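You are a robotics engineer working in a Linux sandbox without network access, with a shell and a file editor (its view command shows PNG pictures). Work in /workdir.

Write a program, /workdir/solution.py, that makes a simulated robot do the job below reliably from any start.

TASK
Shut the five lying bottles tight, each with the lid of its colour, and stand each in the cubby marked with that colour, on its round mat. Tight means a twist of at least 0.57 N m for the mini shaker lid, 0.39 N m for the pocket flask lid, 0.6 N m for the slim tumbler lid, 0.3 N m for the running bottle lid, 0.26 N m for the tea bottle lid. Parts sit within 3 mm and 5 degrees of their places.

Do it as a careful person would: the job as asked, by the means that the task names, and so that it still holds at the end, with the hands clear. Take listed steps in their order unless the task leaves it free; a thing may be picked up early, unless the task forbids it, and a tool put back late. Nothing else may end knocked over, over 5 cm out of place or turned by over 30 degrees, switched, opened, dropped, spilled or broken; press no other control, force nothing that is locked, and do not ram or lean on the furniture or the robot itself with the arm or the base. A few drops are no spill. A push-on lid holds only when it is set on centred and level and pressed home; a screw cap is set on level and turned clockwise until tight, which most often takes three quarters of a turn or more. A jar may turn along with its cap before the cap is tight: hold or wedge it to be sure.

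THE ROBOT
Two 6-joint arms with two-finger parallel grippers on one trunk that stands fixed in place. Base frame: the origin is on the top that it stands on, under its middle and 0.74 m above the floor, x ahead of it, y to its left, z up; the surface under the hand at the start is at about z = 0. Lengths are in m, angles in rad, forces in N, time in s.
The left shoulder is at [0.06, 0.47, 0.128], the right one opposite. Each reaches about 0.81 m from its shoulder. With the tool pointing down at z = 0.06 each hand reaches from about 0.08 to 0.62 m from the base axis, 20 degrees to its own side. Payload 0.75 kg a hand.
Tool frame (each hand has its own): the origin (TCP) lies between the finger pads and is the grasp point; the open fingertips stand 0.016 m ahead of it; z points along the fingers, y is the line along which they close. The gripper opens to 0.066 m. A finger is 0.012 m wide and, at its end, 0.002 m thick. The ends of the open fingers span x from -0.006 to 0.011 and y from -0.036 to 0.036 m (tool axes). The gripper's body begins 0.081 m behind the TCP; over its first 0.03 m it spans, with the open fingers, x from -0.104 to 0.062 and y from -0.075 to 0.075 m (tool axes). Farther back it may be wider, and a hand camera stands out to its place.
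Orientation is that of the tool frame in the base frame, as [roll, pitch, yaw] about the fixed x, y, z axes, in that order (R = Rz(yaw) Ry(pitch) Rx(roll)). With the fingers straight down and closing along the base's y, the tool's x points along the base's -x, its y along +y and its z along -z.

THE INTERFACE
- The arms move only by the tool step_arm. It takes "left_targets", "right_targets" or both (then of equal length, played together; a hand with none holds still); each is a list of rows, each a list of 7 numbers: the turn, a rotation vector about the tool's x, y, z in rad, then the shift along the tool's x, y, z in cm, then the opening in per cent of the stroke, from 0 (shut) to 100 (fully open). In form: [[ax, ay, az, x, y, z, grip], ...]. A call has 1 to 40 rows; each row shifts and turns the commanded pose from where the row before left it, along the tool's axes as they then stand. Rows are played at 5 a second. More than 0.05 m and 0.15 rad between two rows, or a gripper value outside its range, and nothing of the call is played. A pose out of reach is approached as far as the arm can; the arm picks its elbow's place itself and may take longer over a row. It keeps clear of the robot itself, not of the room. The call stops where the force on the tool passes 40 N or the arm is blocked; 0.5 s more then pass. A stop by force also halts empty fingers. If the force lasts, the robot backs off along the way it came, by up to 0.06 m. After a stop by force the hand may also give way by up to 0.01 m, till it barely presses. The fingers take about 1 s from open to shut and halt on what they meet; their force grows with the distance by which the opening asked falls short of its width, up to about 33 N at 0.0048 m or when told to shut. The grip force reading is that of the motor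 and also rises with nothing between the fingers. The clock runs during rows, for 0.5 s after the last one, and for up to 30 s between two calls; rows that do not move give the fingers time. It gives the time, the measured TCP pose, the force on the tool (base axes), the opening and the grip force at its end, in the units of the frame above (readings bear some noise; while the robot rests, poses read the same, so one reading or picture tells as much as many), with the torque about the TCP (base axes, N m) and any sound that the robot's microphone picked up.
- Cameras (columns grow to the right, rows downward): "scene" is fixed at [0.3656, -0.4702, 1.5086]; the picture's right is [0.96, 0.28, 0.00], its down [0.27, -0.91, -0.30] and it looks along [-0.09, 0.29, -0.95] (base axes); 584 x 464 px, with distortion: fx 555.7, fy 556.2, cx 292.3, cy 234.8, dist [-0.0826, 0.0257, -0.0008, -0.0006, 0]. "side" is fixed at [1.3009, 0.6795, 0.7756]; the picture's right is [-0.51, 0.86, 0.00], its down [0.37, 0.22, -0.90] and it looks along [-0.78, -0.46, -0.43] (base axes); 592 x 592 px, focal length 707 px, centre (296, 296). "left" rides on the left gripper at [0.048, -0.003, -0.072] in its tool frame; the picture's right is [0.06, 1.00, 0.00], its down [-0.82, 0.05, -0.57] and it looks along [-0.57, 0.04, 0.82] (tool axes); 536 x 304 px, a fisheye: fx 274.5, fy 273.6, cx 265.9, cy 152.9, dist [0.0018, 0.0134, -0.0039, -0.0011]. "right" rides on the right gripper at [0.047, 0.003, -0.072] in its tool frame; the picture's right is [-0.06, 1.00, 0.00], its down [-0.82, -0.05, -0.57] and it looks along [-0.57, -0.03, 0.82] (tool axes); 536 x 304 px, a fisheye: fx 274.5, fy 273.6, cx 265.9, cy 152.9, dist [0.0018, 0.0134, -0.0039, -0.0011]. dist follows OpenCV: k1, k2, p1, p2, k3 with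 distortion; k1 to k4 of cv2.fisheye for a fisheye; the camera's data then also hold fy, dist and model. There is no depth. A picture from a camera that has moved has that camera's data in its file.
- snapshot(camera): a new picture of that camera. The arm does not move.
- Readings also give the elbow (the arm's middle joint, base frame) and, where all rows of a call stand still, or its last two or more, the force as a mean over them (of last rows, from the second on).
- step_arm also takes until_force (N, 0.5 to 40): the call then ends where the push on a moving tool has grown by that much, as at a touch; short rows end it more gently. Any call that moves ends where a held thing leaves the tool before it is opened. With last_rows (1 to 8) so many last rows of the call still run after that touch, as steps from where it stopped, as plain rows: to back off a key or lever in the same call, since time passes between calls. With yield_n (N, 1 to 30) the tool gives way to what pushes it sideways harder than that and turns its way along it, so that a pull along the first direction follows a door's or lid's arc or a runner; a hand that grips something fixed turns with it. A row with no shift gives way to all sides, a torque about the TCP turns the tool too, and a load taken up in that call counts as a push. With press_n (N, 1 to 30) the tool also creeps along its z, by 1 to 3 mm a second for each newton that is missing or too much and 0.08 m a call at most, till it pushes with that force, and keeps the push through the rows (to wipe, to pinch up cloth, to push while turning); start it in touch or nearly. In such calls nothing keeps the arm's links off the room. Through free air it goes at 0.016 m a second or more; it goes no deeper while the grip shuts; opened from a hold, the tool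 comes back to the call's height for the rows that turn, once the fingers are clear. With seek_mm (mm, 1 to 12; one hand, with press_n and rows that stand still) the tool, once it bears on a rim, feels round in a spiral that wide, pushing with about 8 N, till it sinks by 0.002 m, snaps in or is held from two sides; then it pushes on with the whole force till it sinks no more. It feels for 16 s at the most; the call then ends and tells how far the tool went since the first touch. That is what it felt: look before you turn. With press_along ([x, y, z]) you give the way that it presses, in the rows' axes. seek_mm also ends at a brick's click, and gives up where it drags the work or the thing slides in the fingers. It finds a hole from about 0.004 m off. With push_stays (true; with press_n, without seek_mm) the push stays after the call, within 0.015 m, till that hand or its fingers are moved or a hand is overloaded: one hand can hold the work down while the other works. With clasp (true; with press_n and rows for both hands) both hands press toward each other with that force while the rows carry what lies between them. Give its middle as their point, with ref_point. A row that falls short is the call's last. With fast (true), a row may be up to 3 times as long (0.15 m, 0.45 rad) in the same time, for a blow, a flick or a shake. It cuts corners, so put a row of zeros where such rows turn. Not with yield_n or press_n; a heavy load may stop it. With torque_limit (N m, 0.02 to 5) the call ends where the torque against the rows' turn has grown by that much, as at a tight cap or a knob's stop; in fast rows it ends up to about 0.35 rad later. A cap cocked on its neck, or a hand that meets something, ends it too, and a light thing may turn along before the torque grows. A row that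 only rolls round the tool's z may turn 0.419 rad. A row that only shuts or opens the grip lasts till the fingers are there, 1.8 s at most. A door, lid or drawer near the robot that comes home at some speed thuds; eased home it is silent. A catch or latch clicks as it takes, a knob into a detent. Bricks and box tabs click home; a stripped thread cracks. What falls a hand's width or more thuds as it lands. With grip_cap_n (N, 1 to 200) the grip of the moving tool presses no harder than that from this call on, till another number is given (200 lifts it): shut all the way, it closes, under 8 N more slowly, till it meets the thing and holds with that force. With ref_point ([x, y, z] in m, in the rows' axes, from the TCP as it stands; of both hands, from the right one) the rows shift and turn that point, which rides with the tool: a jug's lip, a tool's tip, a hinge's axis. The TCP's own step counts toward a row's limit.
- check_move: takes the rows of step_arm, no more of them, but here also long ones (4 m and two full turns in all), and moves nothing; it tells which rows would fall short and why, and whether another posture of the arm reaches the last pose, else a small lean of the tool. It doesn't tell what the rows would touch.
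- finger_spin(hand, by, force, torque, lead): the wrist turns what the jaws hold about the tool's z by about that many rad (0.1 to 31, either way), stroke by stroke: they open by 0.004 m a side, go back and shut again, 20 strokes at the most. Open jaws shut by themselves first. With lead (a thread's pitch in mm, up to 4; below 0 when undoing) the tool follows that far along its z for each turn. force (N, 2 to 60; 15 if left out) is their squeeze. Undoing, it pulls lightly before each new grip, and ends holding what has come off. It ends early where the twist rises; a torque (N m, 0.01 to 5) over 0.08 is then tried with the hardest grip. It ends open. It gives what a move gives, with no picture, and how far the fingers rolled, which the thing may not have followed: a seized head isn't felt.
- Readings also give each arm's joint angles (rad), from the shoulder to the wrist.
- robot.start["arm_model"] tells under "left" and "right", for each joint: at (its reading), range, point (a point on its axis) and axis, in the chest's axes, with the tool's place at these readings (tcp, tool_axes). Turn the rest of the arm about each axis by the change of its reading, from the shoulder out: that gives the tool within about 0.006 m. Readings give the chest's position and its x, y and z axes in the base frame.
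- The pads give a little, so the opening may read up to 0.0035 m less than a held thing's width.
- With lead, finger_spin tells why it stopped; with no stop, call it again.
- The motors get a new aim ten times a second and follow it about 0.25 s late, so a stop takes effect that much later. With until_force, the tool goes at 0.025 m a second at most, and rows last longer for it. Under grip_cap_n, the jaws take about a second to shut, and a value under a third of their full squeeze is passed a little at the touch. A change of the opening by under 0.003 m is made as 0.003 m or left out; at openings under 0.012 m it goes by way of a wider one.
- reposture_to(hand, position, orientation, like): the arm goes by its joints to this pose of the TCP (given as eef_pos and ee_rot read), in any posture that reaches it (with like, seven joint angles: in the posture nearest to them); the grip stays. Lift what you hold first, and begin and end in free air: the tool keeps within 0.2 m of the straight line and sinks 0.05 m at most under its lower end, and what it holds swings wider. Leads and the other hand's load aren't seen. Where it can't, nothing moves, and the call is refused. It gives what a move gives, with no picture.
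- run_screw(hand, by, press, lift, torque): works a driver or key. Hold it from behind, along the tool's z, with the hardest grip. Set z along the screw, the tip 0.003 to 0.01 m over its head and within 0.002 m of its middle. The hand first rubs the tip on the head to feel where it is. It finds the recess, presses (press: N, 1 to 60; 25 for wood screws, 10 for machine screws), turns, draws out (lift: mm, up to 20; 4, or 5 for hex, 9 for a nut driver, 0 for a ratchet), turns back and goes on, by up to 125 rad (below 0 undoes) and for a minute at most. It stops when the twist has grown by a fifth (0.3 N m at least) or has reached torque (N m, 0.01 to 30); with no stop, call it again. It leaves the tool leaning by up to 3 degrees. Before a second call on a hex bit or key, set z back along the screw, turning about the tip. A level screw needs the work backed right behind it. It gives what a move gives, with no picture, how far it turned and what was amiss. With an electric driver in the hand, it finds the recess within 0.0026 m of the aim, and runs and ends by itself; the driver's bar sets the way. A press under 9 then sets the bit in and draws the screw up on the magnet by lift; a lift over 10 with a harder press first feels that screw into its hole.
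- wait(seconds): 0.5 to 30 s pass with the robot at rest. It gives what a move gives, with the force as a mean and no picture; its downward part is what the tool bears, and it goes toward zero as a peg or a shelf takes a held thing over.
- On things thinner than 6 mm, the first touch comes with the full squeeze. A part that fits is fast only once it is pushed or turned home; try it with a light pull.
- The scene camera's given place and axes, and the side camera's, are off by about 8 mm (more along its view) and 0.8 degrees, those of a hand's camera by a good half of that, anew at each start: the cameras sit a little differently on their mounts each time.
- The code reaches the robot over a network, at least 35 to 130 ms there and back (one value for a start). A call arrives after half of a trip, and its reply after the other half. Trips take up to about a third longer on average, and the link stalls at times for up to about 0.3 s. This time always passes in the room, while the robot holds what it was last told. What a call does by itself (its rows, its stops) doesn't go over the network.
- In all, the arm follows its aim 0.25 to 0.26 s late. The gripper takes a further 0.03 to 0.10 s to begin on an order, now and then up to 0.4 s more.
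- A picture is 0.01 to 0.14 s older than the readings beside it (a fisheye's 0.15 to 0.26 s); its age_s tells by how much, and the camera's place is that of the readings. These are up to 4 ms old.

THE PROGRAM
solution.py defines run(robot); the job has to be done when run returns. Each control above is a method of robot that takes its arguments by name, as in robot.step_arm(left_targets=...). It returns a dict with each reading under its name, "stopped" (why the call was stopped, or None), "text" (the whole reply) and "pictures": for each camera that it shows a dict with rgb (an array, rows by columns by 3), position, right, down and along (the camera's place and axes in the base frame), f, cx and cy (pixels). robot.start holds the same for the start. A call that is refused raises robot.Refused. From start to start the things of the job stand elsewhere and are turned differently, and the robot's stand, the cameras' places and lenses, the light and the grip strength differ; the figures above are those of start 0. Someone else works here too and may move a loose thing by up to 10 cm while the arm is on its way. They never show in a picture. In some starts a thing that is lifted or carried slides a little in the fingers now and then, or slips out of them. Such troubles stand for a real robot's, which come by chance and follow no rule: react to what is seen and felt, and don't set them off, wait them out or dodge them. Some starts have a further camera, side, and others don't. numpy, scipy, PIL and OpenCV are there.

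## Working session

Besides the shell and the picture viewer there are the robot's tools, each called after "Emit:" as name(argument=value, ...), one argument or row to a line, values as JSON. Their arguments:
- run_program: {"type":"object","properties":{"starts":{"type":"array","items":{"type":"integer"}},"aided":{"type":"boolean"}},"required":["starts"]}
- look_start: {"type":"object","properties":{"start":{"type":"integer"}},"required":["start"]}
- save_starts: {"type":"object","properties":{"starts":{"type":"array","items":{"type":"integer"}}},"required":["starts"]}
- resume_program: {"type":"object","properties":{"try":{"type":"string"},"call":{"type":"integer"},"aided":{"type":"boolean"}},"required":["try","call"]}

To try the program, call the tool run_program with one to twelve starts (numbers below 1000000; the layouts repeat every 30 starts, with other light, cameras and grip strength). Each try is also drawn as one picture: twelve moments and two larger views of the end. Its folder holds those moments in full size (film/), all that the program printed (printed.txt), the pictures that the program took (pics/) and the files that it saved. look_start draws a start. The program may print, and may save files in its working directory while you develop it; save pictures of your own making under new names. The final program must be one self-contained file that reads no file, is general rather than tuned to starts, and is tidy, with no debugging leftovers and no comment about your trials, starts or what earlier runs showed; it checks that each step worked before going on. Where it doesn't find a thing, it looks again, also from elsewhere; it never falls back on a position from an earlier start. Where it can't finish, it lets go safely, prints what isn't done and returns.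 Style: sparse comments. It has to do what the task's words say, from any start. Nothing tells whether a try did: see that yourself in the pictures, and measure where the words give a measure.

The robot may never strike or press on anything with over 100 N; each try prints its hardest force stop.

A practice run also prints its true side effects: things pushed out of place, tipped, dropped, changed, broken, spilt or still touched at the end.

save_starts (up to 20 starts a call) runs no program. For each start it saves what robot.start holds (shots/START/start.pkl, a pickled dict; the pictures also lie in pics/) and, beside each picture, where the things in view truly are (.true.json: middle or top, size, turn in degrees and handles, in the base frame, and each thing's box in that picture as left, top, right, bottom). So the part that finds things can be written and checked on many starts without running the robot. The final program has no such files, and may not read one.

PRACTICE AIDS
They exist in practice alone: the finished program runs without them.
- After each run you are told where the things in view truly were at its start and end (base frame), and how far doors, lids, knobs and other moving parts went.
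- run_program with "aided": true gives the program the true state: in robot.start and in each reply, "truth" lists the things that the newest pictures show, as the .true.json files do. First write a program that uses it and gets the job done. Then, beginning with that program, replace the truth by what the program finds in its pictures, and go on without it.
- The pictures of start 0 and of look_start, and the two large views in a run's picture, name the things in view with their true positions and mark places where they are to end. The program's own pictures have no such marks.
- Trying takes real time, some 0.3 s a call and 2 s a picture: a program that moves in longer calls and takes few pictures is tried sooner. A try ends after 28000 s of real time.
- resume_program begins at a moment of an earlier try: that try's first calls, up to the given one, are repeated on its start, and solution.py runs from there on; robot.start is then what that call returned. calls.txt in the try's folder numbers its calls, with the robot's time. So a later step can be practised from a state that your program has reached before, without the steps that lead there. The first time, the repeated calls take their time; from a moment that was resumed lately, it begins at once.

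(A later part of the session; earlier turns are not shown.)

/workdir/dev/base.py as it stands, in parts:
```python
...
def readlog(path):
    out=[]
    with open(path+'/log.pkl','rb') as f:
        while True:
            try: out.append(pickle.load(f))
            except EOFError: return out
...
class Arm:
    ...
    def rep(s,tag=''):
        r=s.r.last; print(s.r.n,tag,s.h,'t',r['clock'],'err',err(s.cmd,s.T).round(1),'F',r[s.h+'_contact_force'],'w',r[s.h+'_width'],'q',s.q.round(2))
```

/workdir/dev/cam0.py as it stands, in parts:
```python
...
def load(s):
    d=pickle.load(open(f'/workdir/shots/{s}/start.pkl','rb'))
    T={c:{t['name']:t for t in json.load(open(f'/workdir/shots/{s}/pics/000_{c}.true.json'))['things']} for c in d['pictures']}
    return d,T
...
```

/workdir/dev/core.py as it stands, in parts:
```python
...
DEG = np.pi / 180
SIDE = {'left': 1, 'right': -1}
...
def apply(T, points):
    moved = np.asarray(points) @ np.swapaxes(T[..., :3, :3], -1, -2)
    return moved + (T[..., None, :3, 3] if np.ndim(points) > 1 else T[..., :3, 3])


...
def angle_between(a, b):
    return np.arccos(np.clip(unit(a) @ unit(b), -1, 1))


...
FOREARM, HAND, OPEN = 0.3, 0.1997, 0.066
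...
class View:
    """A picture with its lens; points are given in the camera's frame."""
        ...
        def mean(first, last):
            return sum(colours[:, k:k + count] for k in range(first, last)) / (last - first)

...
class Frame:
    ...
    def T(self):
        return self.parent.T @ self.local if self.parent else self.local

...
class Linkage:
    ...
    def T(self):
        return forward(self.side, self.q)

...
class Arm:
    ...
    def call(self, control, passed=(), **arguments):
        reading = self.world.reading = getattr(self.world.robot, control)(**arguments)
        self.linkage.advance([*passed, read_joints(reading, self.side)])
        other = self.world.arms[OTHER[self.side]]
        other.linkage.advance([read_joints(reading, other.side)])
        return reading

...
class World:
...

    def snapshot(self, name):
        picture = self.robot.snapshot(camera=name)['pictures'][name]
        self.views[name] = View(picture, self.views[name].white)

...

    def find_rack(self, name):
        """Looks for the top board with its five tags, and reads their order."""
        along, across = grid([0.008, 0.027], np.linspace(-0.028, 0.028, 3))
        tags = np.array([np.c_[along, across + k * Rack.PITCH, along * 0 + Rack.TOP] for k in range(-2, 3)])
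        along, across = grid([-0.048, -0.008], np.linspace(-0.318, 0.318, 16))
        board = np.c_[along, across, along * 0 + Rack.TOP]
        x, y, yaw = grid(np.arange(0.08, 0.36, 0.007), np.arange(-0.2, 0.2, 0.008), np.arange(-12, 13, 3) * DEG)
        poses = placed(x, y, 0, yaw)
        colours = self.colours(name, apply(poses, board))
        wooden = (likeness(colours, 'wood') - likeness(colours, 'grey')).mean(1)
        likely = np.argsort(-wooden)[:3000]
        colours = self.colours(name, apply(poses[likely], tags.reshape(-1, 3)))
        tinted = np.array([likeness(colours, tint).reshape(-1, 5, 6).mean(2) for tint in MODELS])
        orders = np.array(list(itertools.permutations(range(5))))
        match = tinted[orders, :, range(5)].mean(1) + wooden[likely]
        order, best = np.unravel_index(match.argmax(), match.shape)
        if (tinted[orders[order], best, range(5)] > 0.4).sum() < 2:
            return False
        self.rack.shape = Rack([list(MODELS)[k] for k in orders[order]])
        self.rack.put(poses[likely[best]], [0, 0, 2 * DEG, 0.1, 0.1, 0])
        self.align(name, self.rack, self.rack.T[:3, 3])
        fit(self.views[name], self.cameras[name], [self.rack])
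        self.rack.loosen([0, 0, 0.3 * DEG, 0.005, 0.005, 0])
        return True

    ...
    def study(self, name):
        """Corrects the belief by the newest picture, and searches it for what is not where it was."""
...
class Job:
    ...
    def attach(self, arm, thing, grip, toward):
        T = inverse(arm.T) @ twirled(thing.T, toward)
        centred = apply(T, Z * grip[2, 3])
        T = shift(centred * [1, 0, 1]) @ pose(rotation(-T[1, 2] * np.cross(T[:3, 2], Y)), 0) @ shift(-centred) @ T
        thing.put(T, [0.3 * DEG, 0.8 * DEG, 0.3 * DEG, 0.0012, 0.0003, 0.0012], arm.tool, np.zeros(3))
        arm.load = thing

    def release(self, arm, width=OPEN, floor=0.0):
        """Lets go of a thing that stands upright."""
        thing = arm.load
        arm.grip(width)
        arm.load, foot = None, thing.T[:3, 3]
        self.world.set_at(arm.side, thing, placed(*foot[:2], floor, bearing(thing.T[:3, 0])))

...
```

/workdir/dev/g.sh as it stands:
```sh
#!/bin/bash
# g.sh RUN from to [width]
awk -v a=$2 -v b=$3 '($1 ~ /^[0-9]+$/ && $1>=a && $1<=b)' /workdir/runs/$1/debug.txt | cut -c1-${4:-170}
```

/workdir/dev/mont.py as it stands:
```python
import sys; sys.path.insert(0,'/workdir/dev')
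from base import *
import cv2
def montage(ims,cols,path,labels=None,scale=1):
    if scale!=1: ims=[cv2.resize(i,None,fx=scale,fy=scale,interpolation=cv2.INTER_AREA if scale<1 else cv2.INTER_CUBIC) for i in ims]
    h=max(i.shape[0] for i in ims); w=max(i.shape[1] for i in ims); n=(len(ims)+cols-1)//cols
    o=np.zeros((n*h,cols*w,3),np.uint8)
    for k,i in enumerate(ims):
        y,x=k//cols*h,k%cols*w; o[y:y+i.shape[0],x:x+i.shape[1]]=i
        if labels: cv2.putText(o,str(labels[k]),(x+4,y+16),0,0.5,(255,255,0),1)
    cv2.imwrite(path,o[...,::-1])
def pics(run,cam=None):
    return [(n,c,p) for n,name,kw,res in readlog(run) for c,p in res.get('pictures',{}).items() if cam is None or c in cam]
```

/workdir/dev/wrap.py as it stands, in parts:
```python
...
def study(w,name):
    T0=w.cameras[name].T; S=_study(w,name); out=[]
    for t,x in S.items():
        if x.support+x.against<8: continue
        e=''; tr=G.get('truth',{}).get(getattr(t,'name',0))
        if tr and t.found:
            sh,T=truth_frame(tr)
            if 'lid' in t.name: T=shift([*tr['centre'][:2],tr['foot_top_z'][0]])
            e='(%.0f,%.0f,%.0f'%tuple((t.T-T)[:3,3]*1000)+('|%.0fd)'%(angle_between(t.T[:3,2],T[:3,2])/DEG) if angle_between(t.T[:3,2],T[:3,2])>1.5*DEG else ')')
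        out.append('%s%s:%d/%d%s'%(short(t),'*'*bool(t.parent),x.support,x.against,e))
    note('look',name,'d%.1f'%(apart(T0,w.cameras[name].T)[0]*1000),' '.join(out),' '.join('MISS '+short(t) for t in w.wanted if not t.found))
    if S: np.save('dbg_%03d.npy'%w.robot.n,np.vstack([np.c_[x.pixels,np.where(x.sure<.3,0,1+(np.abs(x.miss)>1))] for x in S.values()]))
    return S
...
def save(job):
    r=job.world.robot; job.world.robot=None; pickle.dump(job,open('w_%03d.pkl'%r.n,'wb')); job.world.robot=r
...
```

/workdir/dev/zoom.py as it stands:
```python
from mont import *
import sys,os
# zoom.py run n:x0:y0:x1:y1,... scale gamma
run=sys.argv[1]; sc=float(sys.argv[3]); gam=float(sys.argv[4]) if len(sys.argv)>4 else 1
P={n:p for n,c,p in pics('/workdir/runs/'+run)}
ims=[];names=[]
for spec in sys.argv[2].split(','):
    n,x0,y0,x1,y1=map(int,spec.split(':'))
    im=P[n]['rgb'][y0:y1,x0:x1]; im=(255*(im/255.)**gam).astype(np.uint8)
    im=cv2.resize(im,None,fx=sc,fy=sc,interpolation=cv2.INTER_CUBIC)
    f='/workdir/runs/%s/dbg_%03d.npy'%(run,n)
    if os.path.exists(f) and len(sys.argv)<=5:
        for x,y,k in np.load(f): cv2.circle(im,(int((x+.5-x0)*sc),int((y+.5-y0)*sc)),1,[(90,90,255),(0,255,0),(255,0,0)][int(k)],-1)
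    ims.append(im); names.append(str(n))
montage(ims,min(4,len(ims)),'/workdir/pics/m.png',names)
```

```bash
cd /workdir/dev; export OMP_NUM_THREADS=1; grep -n "L\*" ../runs/018_start6/debug.txt | awk '{print $1}' | cut -d: -f2 | tr '\n' ' '; echo; ./g.sh 018_start6 520 547 190 | grep -v glide; ./g.sh 018_start6 410 446 190 | grep -v glide;  ./g.sh 018_start6 28 68 190 | grep -v glide
```

```text
29 55 57 63 147 163 175 177 182 297 310 315 323 325 331 405 436 438 443 535 560 562 567 569 
520 look right d0.7 grL:58/2(-7,-1,0) 
522 look right d0.5 rack:9/0 grL:60/3(-7,-1,0) 
527 look right d0.5 grL:66/1(-7,-1,0) 
527 > close_on right grL
535 look right d0.0 grL*:44/9(-7,-1,1|3d) 
536 > pick left gr
538 look left d1.0 gr:60/3(-8,-0,-2) 
540 look left d0.7 gr:65/5(-8,-0,-2) 
543 look left d2.1 gr:68/4(-8,-0,-2) 
543 > close_on left gr
410 look right d0.2 cr:87/0(-7,-1,0) grL:10/0(-7,-1,0) 
415 look right d0.3 cr:79/0(-7,-1,0) 
415 > close_on right cr
422 look right d0.0 cr*:69/0(-7,-1,-0) 
422 > stand right
424 look right d0.3 cr*:27/12(-7,5,2|6d) 
426 > release right
428 look right d0.4 rack:34/0 cr:39/19(-8,-1,-0) 
428 > close_on right cr
434 > set_on left cr crL
436 look left d0.3 cr*:18/3(-8,-1,-0) gr:26/0(-8,-0,-2) crL*:51/6(-7,-1,-1) 
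438 look left d0.4 cr*:39/5(-8,-1,0) gr:15/0(-8,-0,-2) crL*:58/6(-7,-0,0) 
443 look left d0.1 cr*:21/6(-8,-1,-0) gr:12/1(-8,-0,-2) crL*:57/5(-6,-0,-1) 
446 > screw left crS
29 look left d0.4 piL*:100/0(-7,-2,0) blL:21/0(-7,-1,0) grL:23/1(-7,-2,0) 
30 > pick right pi
32 look right d0.4 pi:92/0(-7,-2,-1) or:32/0(-7,-2,-0) 
34 look right d0.5 pi:96/3(-7,-2,-1) or:24/0(-7,-2,-0) 
37 look right d0.6 pi:59/9(-6,-2,-1) 
37 > close_on right pi
41 look right d0.9 pi*:60/5(-6,-1,2) or:11/0(-7,-2,-0) 
41 > stand right
43 look right d2.2 pi*:35/7(-7,-2,1) bl:14/0(-7,-1,-0) 
45 > release right
47 look right d0.8 rack:11/0 pi:43/4(-8,-2,-1) bl:25/1(-7,-1,-0) 
47 > close_on right pi
53 > set_on left pi piL
55 look left d0.7 pi*:33/0(-8,-1,0) bl:32/0(-7,-1,-0) gr:29/0(-8,-2,-2) piL*:68/0(-8,-1,-2) orL:29/0(-7,-2,0) 
57 look left d0.4 pi*:41/1(-8,-1,0) bl:26/0(-7,-1,-0) gr:21/0(-8,-2,-2) piL*:66/2(-8,-1,-2) orL:34/0(-7,-2,0) 
63 look left d0.8 pi*:47/1(-8,-0,0) bl:24/0(-7,-1,-0) gr:19/1(-8,-2,-2) piL*:65/4(-8,-1,-1) orL:33/0(-7,-2,0) 
68 > screw left piS
```

```bash
cd /workdir/dev; export OMP_NUM_THREADS=1; python3 zoom.py 018_start6 527:160:20:380:250,535:160:20:380:250,560:160:20:380:250,567:160:20:380:250,443:160:20:380:250,63:160:20:380:250,424:160:0:380:304,551:160:0:380:304 2.2 0.6; cat shp.py
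```

```text
"""EKF replay with shape parameters in the state"""
import core
from core import *
from base import readlog
from aid import truth_frame, COL, diff
import sys
class Par(Solid):
    def __init__(s,B,tint,fn,p0,sig):
        s.B,s.fn,s.p0=B,fn,np.array(p0,float); s.slots=B.add(np.array(sig,float)); s.tint=tint; s.refresh()
    @property
    def p(s): return s.p0+s.B.x[s.slots]
    def rows(s,p): return np.array(s.fn(*p),float)*[.001,.001,1]
    def refresh(s): Solid.__init__(s,s.tint,s.rows(s.p))
    def deriv(s,pts):
        P=s.profile[:,:2]; q=np.c_[np.hypot(pts[:,0],pts[:,1]),pts[:,2]]; a=P[:-1]; d=P[1:]-a
        t=(((q[:,None]-a)*d).sum(-1)/np.maximum((d*d).sum(-1),1e-12)).clip(0,1); i=np.linalg.norm(a+t[...,None]*d-q[:,None],axis=-1).argmin(1); t=t[range(len(q)),i][:,None]
        out=[]
        for e in np.eye(len(s.p0)):
            D=(s.rows(s.p+e)-s.profile)[:,:2]; D=D[i]*(1-t)+D[i+1]*t
            out.append(np.c_[unit(pts[:,:2])*D[:,:1],D[:,1]])
        return np.stack(out,-1)
Base=Sighting
class S2(Base):
    def __init__(s,view,camera,thing,reach=None):
        sh=thing.shape
        if isinstance(sh,Par): sh.refresh()
        Base.__init__(s,view,camera,thing,reach); s.par=isinstance(sh,Par) and s.count
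        if s.par:
            M=inverse(camera.T)@thing.T; pts=sh.outline(inverse(M)[:3,3],view.f)[0][1]; pts=pts[view.inside(view.project(apply(M,pts)))]
            pull=s.A[:,3:]@thing.T[:3,:3]; s.A=np.c_[s.A,np.einsum('ni,nik->nk',pull,sh.deriv(pts))]
            E=np.zeros((len(sh.slots),s.J.shape[1])); E[range(len(E)),sh.slots]=1; s.J=np.r_[s.J,E]
    def information(s,change,scale):
        k=s.A.shape[1]; MIS=np.r_[s.MISFIT,np.zeros(k-6)]
        weight=s.sure/(1+((s.miss-s.A@(s.J@change))/scale)**2)/max(s.NOISE,scale/2)**2
        A=np.c_[s.A,s.miss]; swell=weight@A
        N=A.T@(weight[:,None]*A)-np.outer(swell,swell)/(weight.sum()+s.SWELL**-2)
        N=np.linalg.solve(np.eye(k)+N[:k,:k]*MIS**2,N[:k])
        return s.J.T@N[:,:k]@s.J,s.J.T@N[:,k]
core.Sighting=S2
def lid_disc(rb,rt,h,c,rd,t): return [(0,0,1),(rb,0,1),(rt,h-c,1),(rt-c,h,1),(rd,h,0),(rd,h+t,0),(0,h+t,0)]
def lid_plain(rb,rt,h,c): return [(0,0,1),(rb,0,1),(rt,h-c,1),(rt-c,h,1),(0,h,1)]
def lid_noz(rb,rt,h,c,rd,t): return [(0,0,1),(rb,0,1),(rt,h-c,1),(rt-c,h,1),(rd,h,1),(rd,h+t,1),(0,h+t,1)]
LIDS={'orange':(lid_disc,[25,25,27,.8,14,1]),'blue':(lid_disc,[23.5,23.5,31,.8,13,1]),'cream':(lid_plain,[27.5,27.5,25.5,.8]),'pink':(lid_plain,[28.2,28.2,23,.8]),'green':(lid_noz,[21.6,21.6,26,.8,7.5,9])}
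def replay(run,rx,ry,last=999,save=True):
    L=readlog(run); st=L[0][3]; B=Belief(); arms={h:Linkage(B,h,st) for h in SIDE}; cams={}; white={}; tools={}; things=[]; pars={}
    for t in st['truth']:
        sh,T=truth_frame(t)
        if 'lid' in t['name']: fn,p=LIDS[sh.tint]; sh=pars[sh.tint]=Par(B,sh.tint,fn,p,[.4,.4,1,.2,1,.5][:len(p)])
        things.append(Frame(B,T,[0,0,.005*('lid' not in t['name']),.0003,.0003,0],shape=sh))
    rack=Frame(B,shift([rx,ry,0]),[0,0,.001,.0005,.0005,0],shape=Rack(['blue','green','orange','pink','cream'])); things.append(rack)
    for n,name,kw,res in L:
        if n>last: break
        if 'clock' in res:
            for h in SIDE: arms[h].advance([read_joints(res,h)]); arms[h].width=res[h+'_width']
        for c,p in res.get('pictures',{}).items():
            v=View(p,white.get(c)); white[c]=v.white
            if c not in cams:
                if c in SIDE:
                    tools[c]=Frame(B,np.eye(4),[0,0,0,.002,.002,.002],arms[c],Fingers(st[c+'_width']))
                    cams[c]=Frame(B,inverse(read_pose(st,c))@v.stated,[.3*DEG]*3+[.005]*3,tools[c]); S,B.P=fit(v,cams[c],[tools[c]])
                else: cams[c]=Frame(B,v.stated,[.6*DEG]*3+[.008]*3)
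            S,B.P=fit(v,cams[c],things)
            if save and S: np.save(run+'/dbg_%03d.npy'%n,np.vstack([np.c_[s.pixels,np.where(s.sure<.3,0,1+(np.abs(s.miss)>1))] for s in S.values()]))
    for t,p in pars.items(): print(t,p.p,'+-',np.sqrt(np.diag(B.P)[p.slots]))
    for h in SIDE: print(h,'off',B.x[arms[h].offset]/DEG,'play',B.x[arms[h].play]/DEG,'tool',B.x[tools[h].slots][3:]*1000,'cam',B.x[cams[h].slots][3:]*1000)
if __name__=='__main__':
    replay('/workdir/runs/011_start6',.164,0); replay('/workdir/runs/005_start6',.164,0,save=False); replay('/workdir/runs/010_start0',.214,.05,8,False)
```

View /workdir/pics/m.png

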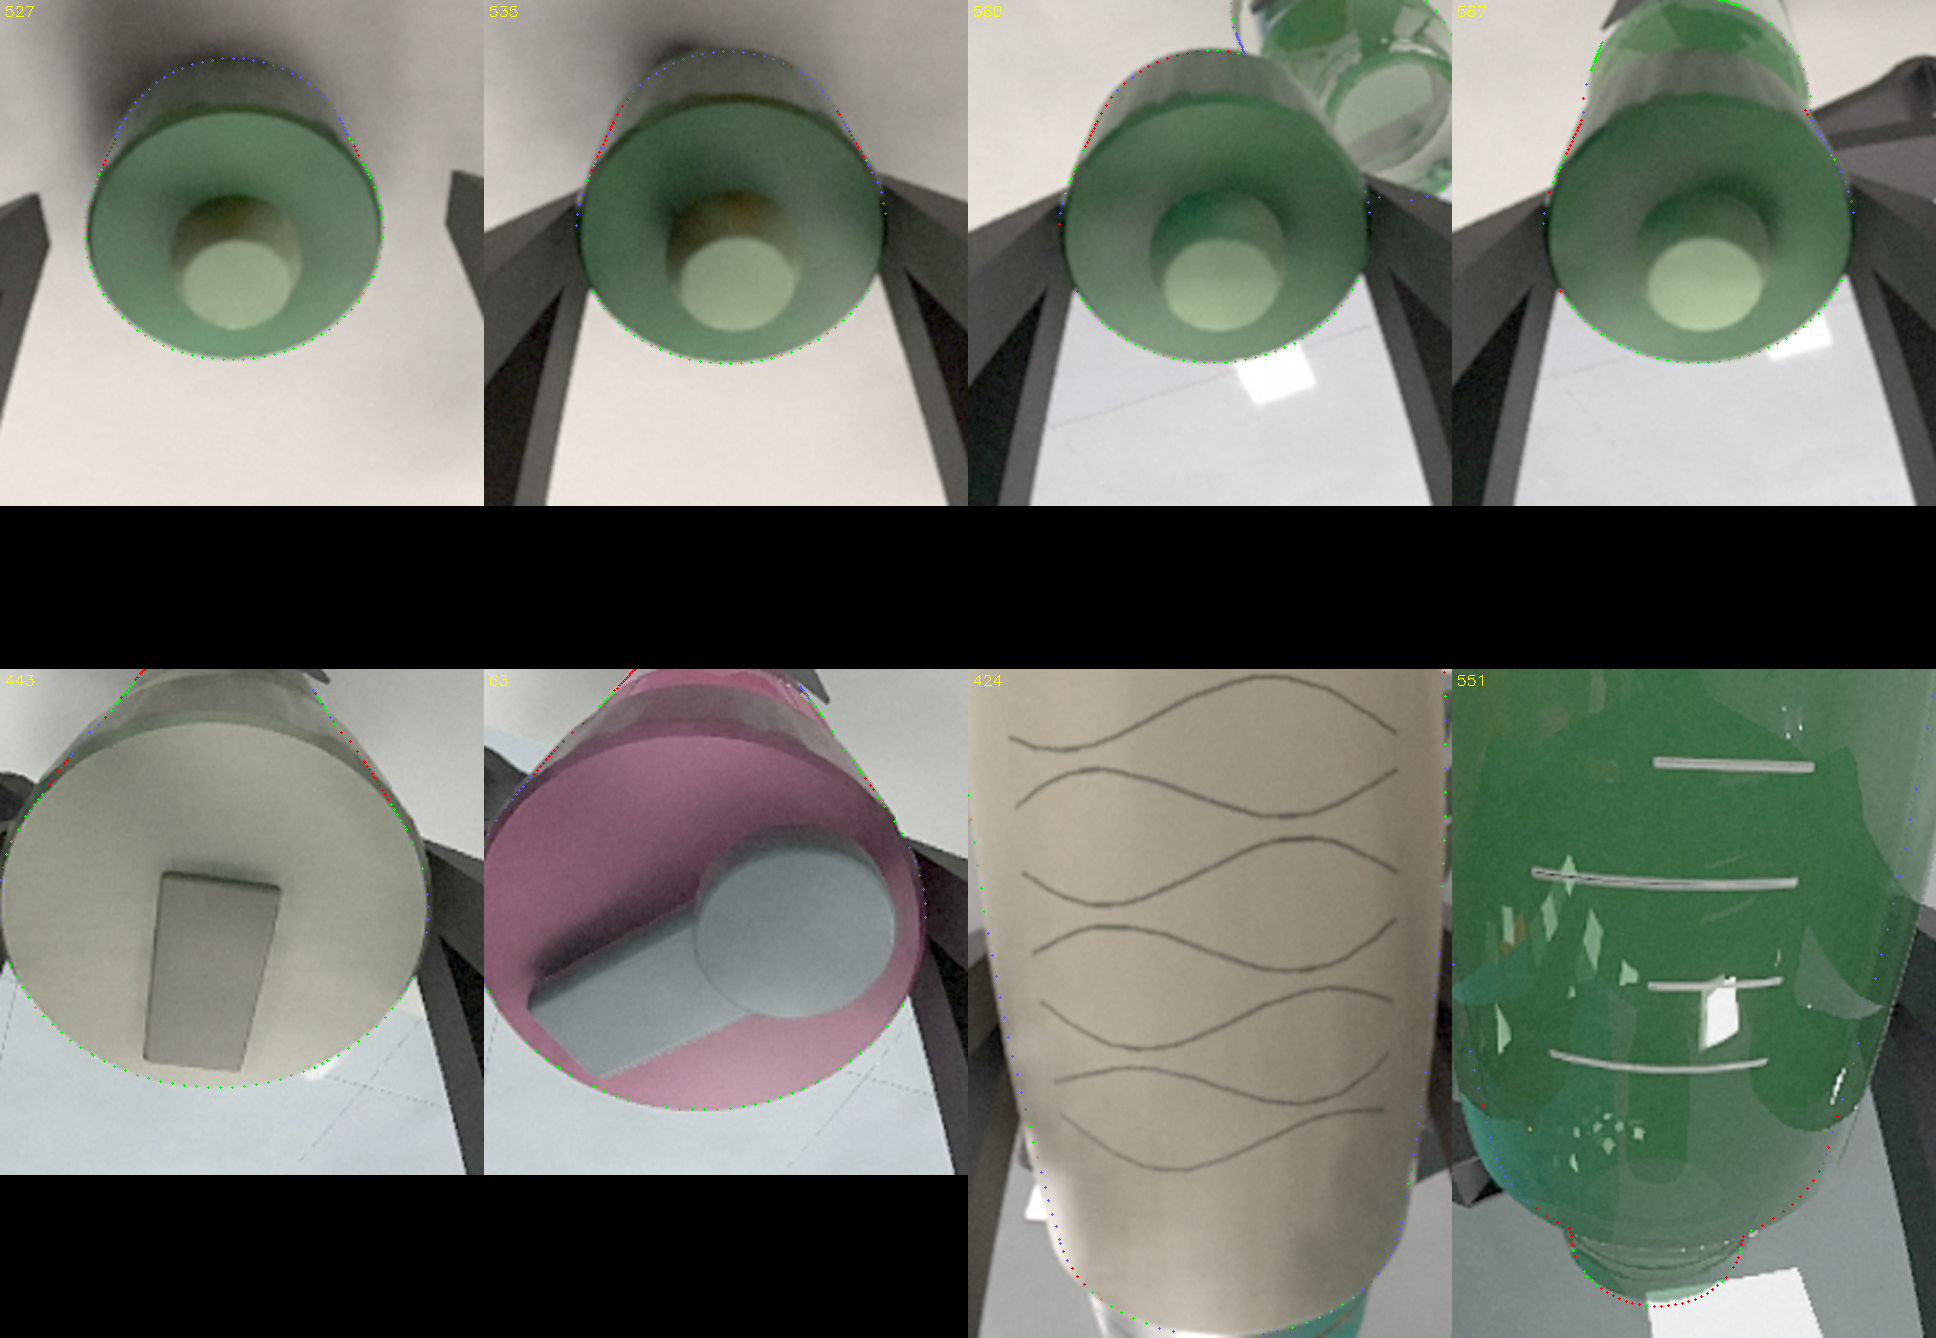

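```bash
cd /workdir/dev; export OMP_NUM_THREADS=1; sed -n 1,49p base.py | grep -n -A22 "class Log"; cat > events.py <<'EOF'
"""records what changes the belief, so that it can be replayed with other vision code"""
import core,pickle
from core import *
EV=[]; ST={}
def key(t): return (t.model.tint,t.shape is t.model.lid)
def flags(w):
    f={k:(b.shape is b.model.shut,b.shelved) for k,b in w.bottles.items()}
    if f!=ST.get('f'): ST['f']=f; put('flags',f)
def put(*e):
    EV.append(e)
    if 'file' in ST: pickle.dump(e,ST['file']); ST['file'].flush()
def hook(cls,name,rec):
    f=getattr(cls,name)
    def g(s,*a,**k):
        w=getattr(s,'world',s); flags(w); e=rec(s,*a,**k); out=f(s,*a,**k); put(e[0],w.robot.n,*e[1:]); return out
    g.__name__=name; setattr(cls,name,g)
def install(path):
    ST['file']=open(path,'wb')
    hook(Arm,'call',lambda s,control,passed=(),**k:('call',s.side,list(passed)))
    hook(World,'snapshot',lambda s,name:('snap',name))
    hook(World,'study',lambda s,name:('study',name))
    hook(World,'find_rack',lambda s,name:('find_rack',name))
    hook(Job,'attach',lambda s,arm,t,grip,toward:('attach',arm.side,key(t),grip,toward))
    hook(Job,'release',lambda s,arm,width=OPEN,floor=0.0:('release',arm.side,floor))
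if __name__=='__main__':
    import sys
    from base import readlog
    run='/workdir/runs/'+sys.argv[1]; L=readlog(run)
    class End(BaseException): pass
    class Fake:
        class Refused(Exception): pass
        n=0; start=L[0][3]
        def __getattr__(s,name):
            def f(**kw):
                s.n+=1
                if s.n>=len(L): raise End('end')
                if L[s.n][1]!=name or set(L[s.n][2])!=set(kw): raise End('diverged')
                return L[s.n][3]
            return f
    core.print=lambda *a:None; Job.SETBACKS=4; install(run+'/events.pkl'); r=Fake()
    try: core.run(r)
    except (End,Trouble) as e: print(e)
    print(run,r.n,len(L))
EOF
(for r in 018_start1 018_start2; do python3 events.py $r; done) > /tmp/e1.txt 2>&1 &
for r in 018_start4 018_start6 017_start0; do python3 events.py $r; done; wait; cat /tmp/e1.txt
```

```text
33:class Log:
34-    def __init__(s,robot):
35-        s.r=robot; s.start=robot.start; s.Refused=robot.Refused; s.f=open('log.pkl','wb'); s.n=0; s.last=robot.start; s.put('start',{},robot.start)
36-    def put(s,name,kw,res):
37-        pickle.dump((s.n,name,kw,res),s.f); s.f.flush()
38-    def __getattr__(s,name):
39-        def f(**kw):
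40-            res=getattr(s.r,name)(**kw); s.n+=1; s.put(name,kw,res)
41-            if 'clock' in res: s.last=res
42-            return res
43-        return f
44-def readlog(path):
45-    out=[]
46-    with open(path+'/log.pkl','rb') as f:
47-        while True:
48-            try: out.append(pickle.load(f))
49-            except EOFError: return out
/workdir/runs/018_start4 690 691
/workdir/runs/018_start6 646 647
diverged
/workdir/runs/017_start0 11 513
/workdir/runs/018_start1 730 731
no place for the mini shaker lid
/workdir/runs/018_start2 505 506
```

```bash
cd /workdir/dev; export OMP_NUM_THREADS=1; cat > rep.py <<'EOF'
"""open-loop replay of a run's events with the present vision code"""
import core,pickle,sys,collections,time
from core import *
from base import readlog
np.set_printoptions(precision=1,suppress=True,linewidth=200)
LIDH={'pink':.029,'blue':.0325,'cream':.027,'green':.0347,'orange':.0285}
def short(t): return t.shape.tint[:2]+('L' if t.shape is t.model.lid else 'S' if t.shape is t.model.shut else '') if hasattr(t,'model') else 'rack'
def centre(t): return apply(t.T,Z*(LIDH[t.model.tint] if t.shape is t.model.lid else t.model.bottle.height)/2)
def events(run):
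    out=[]
    with open(run+'/events.pkl','rb') as f:
        while True:
            try: out.append(pickle.load(f))
            except EOFError: return out
def replay(name,last=9999,out=None,hook=None,dbg=True):
    run='/workdir/runs/'+name; L={n:res for n,k,kw,res in readlog(run)}
    class R: start=L[0]
    job=Job(R()); w=job.world; Arm.grip=lambda s,width:None; truth={t['name']:t for t in L[0].get('truth',[])}; rec=[]; lids=dict(w.lids)
    for e in events(run):
        if e[0]=='flags':
            for k,(shut,shelved) in e[1].items():
                b=w.bottles[k]; b.shelved=shelved
                if shut and b.shape is not b.model.shut:
                    b.shape=b.model.shut; l=w.lids.pop(k)
                    for a in w.arms.values():
                        if a.load is l: a.load=None
            continue
        kind,n=e[:2]
        if n>last: break
        if kind=='call':
            class Rb:
                def go(s): return L[n]
            w.robot=Rb(); w.arms[e[2]].call('go',e[3])
        elif kind=='snap':
            w.views[e[2]]=View(L[n]['pictures'][e[2]],w.views[e[2]].white); truth={t['name']:t for t in L[n].get('truth',[])}
        elif kind=='find_rack': w.find_rack(e[2])
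        elif kind=='attach':
            t=(lids if e[3][1] else w.bottles)[e[3][0]]; t.found=True; job.attach(w.arms[e[2]],t,e[4],e[5])
        elif kind=='release':
            if w.arms[e[2]].load: job.release(w.arms[e[2]],floor=e[3])
        elif kind=='study':
            if hook: hook(n,e[2],w,truth)
            S=w.study(e[2]); p=w.rack.T[:2,3]; gauge=np.r_[p-[min((.164,.214),key=lambda v:abs(v-p[0])),min((0,.05),key=lambda v:abs(v-p[1]))],0]; o=[]
            for t,x in S.items():
                if x.support+x.against<8: continue
                tr=truth.get(getattr(t,'name',0)); s=''
                if tr and t.found:
                    d=(centre(t)-tr['centre']-gauge)*1000; tilt=angle_between(t.T[:3,2],Z)/DEG-tr['tilt']
                    s='(%.0f,%.0f,%.0f'%tuple(d)+('|%.0f)'%tilt if abs(tilt)>1.2 else ')'); rec.append((name,n,e[2],short(t),bool(t.parent),x.support,x.against,x.count,*d,tilt,tr['centre'][0]-(p-gauge[:2])[0]<.02 and abs(tr['centre'][1])<.36,tr['tilt']))
                o.append('%s%s:%d/%d%s'%(short(t),'*'*bool(t.parent),x.support,x.against,s))
            if out: print(n,'look',e[2],*o,*['MISS '+short(t) for t in w.wanted if not t.found],file=out,flush=True)
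            if S and dbg: np.save(run+'/dbg_%03d.npy'%n,np.vstack([np.c_[x.pixels,np.where(x.sure<.3,0,1+(np.abs(x.miss)>2.4*x.noise))] for x in S.values()]))
    return job,rec
def summary(rec):
    G=collections.defaultdict(list)
    for r in rec:
        if r[2] in SIDE and r[7]>40 and not (r[0]=='018_start4' and r[3]=='blS'): G[(r[3],'hand' if r[4] else 'cubby' if r[12] else 'lying' if r[13]>45 else 'table')].append(r[5:12])
    for k in sorted(G,key=lambda k:(k[1],k[0])):
        a=np.array(G[k],float); r=np.hypot(a[:,3],a[:,4])
        print('%-4s%-6s n%3d sup %.2f ag %.2f worst ag/sup %.2f  xy med %.1f p90 %.1f max %.1f  z %.1f+-%.1f tilt rms %.1f max %.1f'%(*k,len(a),(a[:,0]/a[:,2]).mean(),(a[:,1]/a[:,2]).mean(),(a[:,1]/(a[:,0]+5)).max(),np.median(r),np.percentile(r,90),r.max(),np.median(a[:,5]),a[:,5].std(),np.sqrt((a[:,6]**2).mean()),np.abs(a[:,6]).max()))
def one(name): return replay(name,out=open('/workdir/runs/%s/rep.txt'%name,'w'))[1]
if __name__=='__main__':
    from multiprocessing import Pool
    t0=time.time(); rec=sum(Pool(2).map(one,sys.argv[1].split(','),1),[]); pickle.dump(rec,open('/tmp/rec.pkl','wb')); summary(rec); print('t',time.time()-t0)
EOF
python3 rep.py 018_start1,018_start4,018_start6,018_start2
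```

```text
blS cubby  n 11 sup 0.39 ag 0.00 worst ag/sup 0.14  xy med 3.0 p90 3.4 max 8.1  z 0.2+-0.0 tilt rms 0.3 max 1.0
crS cubby  n 17 sup 0.41 ag 0.00 worst ag/sup 0.00  xy med 1.6 p90 3.1 max 3.2  z -0.3+-0.0 tilt rms 0.0 max 0.0
grS cubby  n 15 sup 0.27 ag 0.17 worst ag/sup 1.80  xy med 0.7 p90 1.5 max 1.9  z 0.0+-0.0 tilt rms 0.0 max 0.0
orS cubby  n 27 sup 0.48 ag 0.02 worst ag/sup 0.14  xy med 0.6 p90 1.0 max 1.8  z 0.0+-0.0 tilt rms 0.0 max 0.0
piS cubby  n 15 sup 0.49 ag 0.03 worst ag/sup 0.20  xy med 1.1 p90 1.4 max 1.5  z -0.5+-0.0 tilt rms 0.0 max 0.0
bl  hand   n 20 sup 0.49 ag 0.01 worst ag/sup 0.07  xy med 1.4 p90 2.3 max 2.8  z -0.1+-0.8 tilt rms 0.3 max 0.8
blL hand   n 16 sup 0.67 ag 0.02 worst ag/sup 0.08  xy med 2.1 p90 2.6 max 3.0  z 0.0+-0.9 tilt rms 0.4 max 0.9
blS hand   n 18 sup 0.62 ag 0.02 worst ag/sup 0.36  xy med 1.4 p90 3.6 max 4.0  z 0.6+-2.3 tilt rms 1.6 max 6.5
cr  hand   n 13 sup 0.54 ag 0.07 worst ag/sup 0.38  xy med 1.1 p90 2.0 max 2.3  z 0.4+-1.0 tilt rms 0.7 max 2.2
crL hand   n 18 sup 0.62 ag 0.04 worst ag/sup 0.19  xy med 1.4 p90 2.3 max 2.7  z -0.9+-0.7 tilt rms 1.1 max 2.3
crS hand   n 19 sup 0.61 ag 0.00 worst ag/sup 0.02  xy med 1.4 p90 2.5 max 2.8  z -0.6+-0.7 tilt rms 0.4 max 0.6
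gr  hand   n 16 sup 0.50 ag 0.19 worst ag/sup 1.01  xy med 1.9 p90 5.3 max 6.6  z 2.0+-4.4 tilt rms 5.1 max 13.3
grL hand   n 17 sup 0.59 ag 0.08 worst ag/sup 0.27  xy med 1.4 p90 2.2 max 2.6  z -0.7+-1.2 tilt rms 0.7 max 1.1
grS hand   n 14 sup 0.32 ag 0.22 worst ag/sup 0.95  xy med 1.3 p90 2.3 max 2.4  z -0.0+-0.4 tilt rms 0.5 max 0.7
or  hand   n 15 sup 0.71 ag 0.06 worst ag/sup 0.40  xy med 1.3 p90 2.8 max 3.1  z 0.3+-0.7 tilt rms 0.5 max 1.2
orL hand   n 18 sup 0.82 ag 0.04 worst ag/sup 0.17  xy med 1.6 p90 2.9 max 3.7  z 0.4+-0.8 tilt rms 0.6 max 1.1
orS hand   n 12 sup 0.66 ag 0.03 worst ag/sup 0.20  xy med 1.1 p90 3.6 max 3.7  z -0.5+-0.6 tilt rms 2.2 max 3.5
pi  hand   n 18 sup 0.57 ag 0.14 worst ag/sup 2.18  xy med 1.7 p90 5.5 max 6.0  z 0.4+-1.3 tilt rms 0.8 max 1.5
piL hand   n 17 sup 0.72 ag 0.01 worst ag/sup 0.10  xy med 1.5 p90 3.7 max 5.5  z -0.5+-0.6 tilt rms 0.6 max 1.7
piS hand   n 18 sup 0.58 ag 0.05 worst ag/sup 0.28  xy med 0.7 p90 1.2 max 1.7  z -0.9+-0.5 tilt rms 0.5 max 0.8
bl  lying  n 44 sup 0.80 ag 0.01 worst ag/sup 0.08  xy med 1.8 p90 2.9 max 3.1  z -0.4+-0.0 tilt rms 0.0 max 0.0
cr  lying  n 69 sup 0.69 ag 0.01 worst ag/sup 0.15  xy med 1.5 p90 3.1 max 3.8  z 0.2+-0.0 tilt rms 0.0 max 0.0
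gr  lying  n 40 sup 0.82 ag 0.01 worst ag/sup 0.11  xy med 3.0 p90 3.8 max 5.0  z -1.5+-0.0 tilt rms 0.0 max 0.0
or  lying  n 46 sup 0.78 ag 0.01 worst ag/sup 0.22  xy med 2.4 p90 2.7 max 3.8  z -0.4+-0.0 tilt rms 0.0 max 0.0
pi  lying  n 28 sup 0.87 ag 0.02 worst ag/sup 0.22  xy med 3.2 p90 3.7 max 3.9  z -1.0+-0.0 tilt rms 0.0 max 0.0
bl  table  n  4 sup 0.67 ag 0.01 worst ag/sup 0.04  xy med 0.7 p90 1.6 max 2.0  z 0.2+-0.0 tilt rms 0.0 max 0.0
blL table  n 40 sup 0.85 ag 0.01 worst ag/sup 0.08  xy med 1.7 p90 2.1 max 3.2  z 0.3+-0.0 tilt rms 0.0 max 0.0
blS table  n 16 sup 0.78 ag 0.01 worst ag/sup 0.06  xy med 1.7 p90 5.1 max 5.3  z 0.2+-0.0 tilt rms 0.0 max 0.0
cr  table  n  3 sup 0.50 ag 0.18 worst ag/sup 0.43  xy med 1.1 p90 1.5 max 1.6  z -0.3+-0.0 tilt rms 0.0 max 0.0
crL table  n 41 sup 0.76 ag 0.01 worst ag/sup 0.13  xy med 1.4 p90 2.0 max 2.4  z -0.5+-0.0 tilt rms 0.0 max 0.0
crS table  n 12 sup 0.67 ag 0.04 worst ag/sup 0.48  xy med 1.3 p90 7.1 max 10.0  z -0.3+-0.0 tilt rms 0.0 max 0.0
gr  table  n  4 sup 0.55 ag 0.07 worst ag/sup 0.43  xy med 1.8 p90 3.5 max 4.2  z 0.0+-0.0 tilt rms 0.0 max 0.0
grL table  n 43 sup 0.74 ag 0.02 worst ag/sup 0.14  xy med 1.4 p90 1.8 max 5.2  z -0.6+-0.0 tilt rms 0.0 max 0.0
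grS table  n  8 sup 0.46 ag 0.23 worst ag/sup 0.97  xy med 0.8 p90 3.8 max 3.8  z 0.0+-0.0 tilt rms 0.0 max 0.0
or  table  n  3 sup 0.60 ag 0.03 worst ag/sup 0.09  xy med 1.9 p90 2.7 max 2.9  z 0.0+-0.0 tilt rms 0.0 max 0.0
orL table  n 71 sup 0.91 ag 0.01 worst ag/sup 0.05  xy med 1.9 p90 3.1 max 3.7  z 0.3+-0.0 tilt rms 0.0 max 0.0
orS table  n 12 sup 0.66 ag 0.06 worst ag/sup 0.34  xy med 1.2 p90 6.9 max 9.9  z 0.0+-0.0 tilt rms 0.0 max 0.0
pi  table  n  3 sup 0.50 ag 0.05 worst ag/sup 0.13  xy med 1.4 p90 4.3 max 5.0  z -0.5+-0.0 tilt rms 0.0 max 0.0
piL table  n 24 sup 0.80 ag 0.00 worst ag/sup 0.17  xy med 2.2 p90 5.1 max 6.5  z -0.5+-0.0 tilt rms 0.0 max 0.0
piS table  n 12 sup 0.60 ag 0.11 worst ag/sup 0.37  xy med 1.3 p90 1.7 max 3.1  z -0.5+-0.0 tilt rms 0.0 max 0.0
t 87.51467895507812
```

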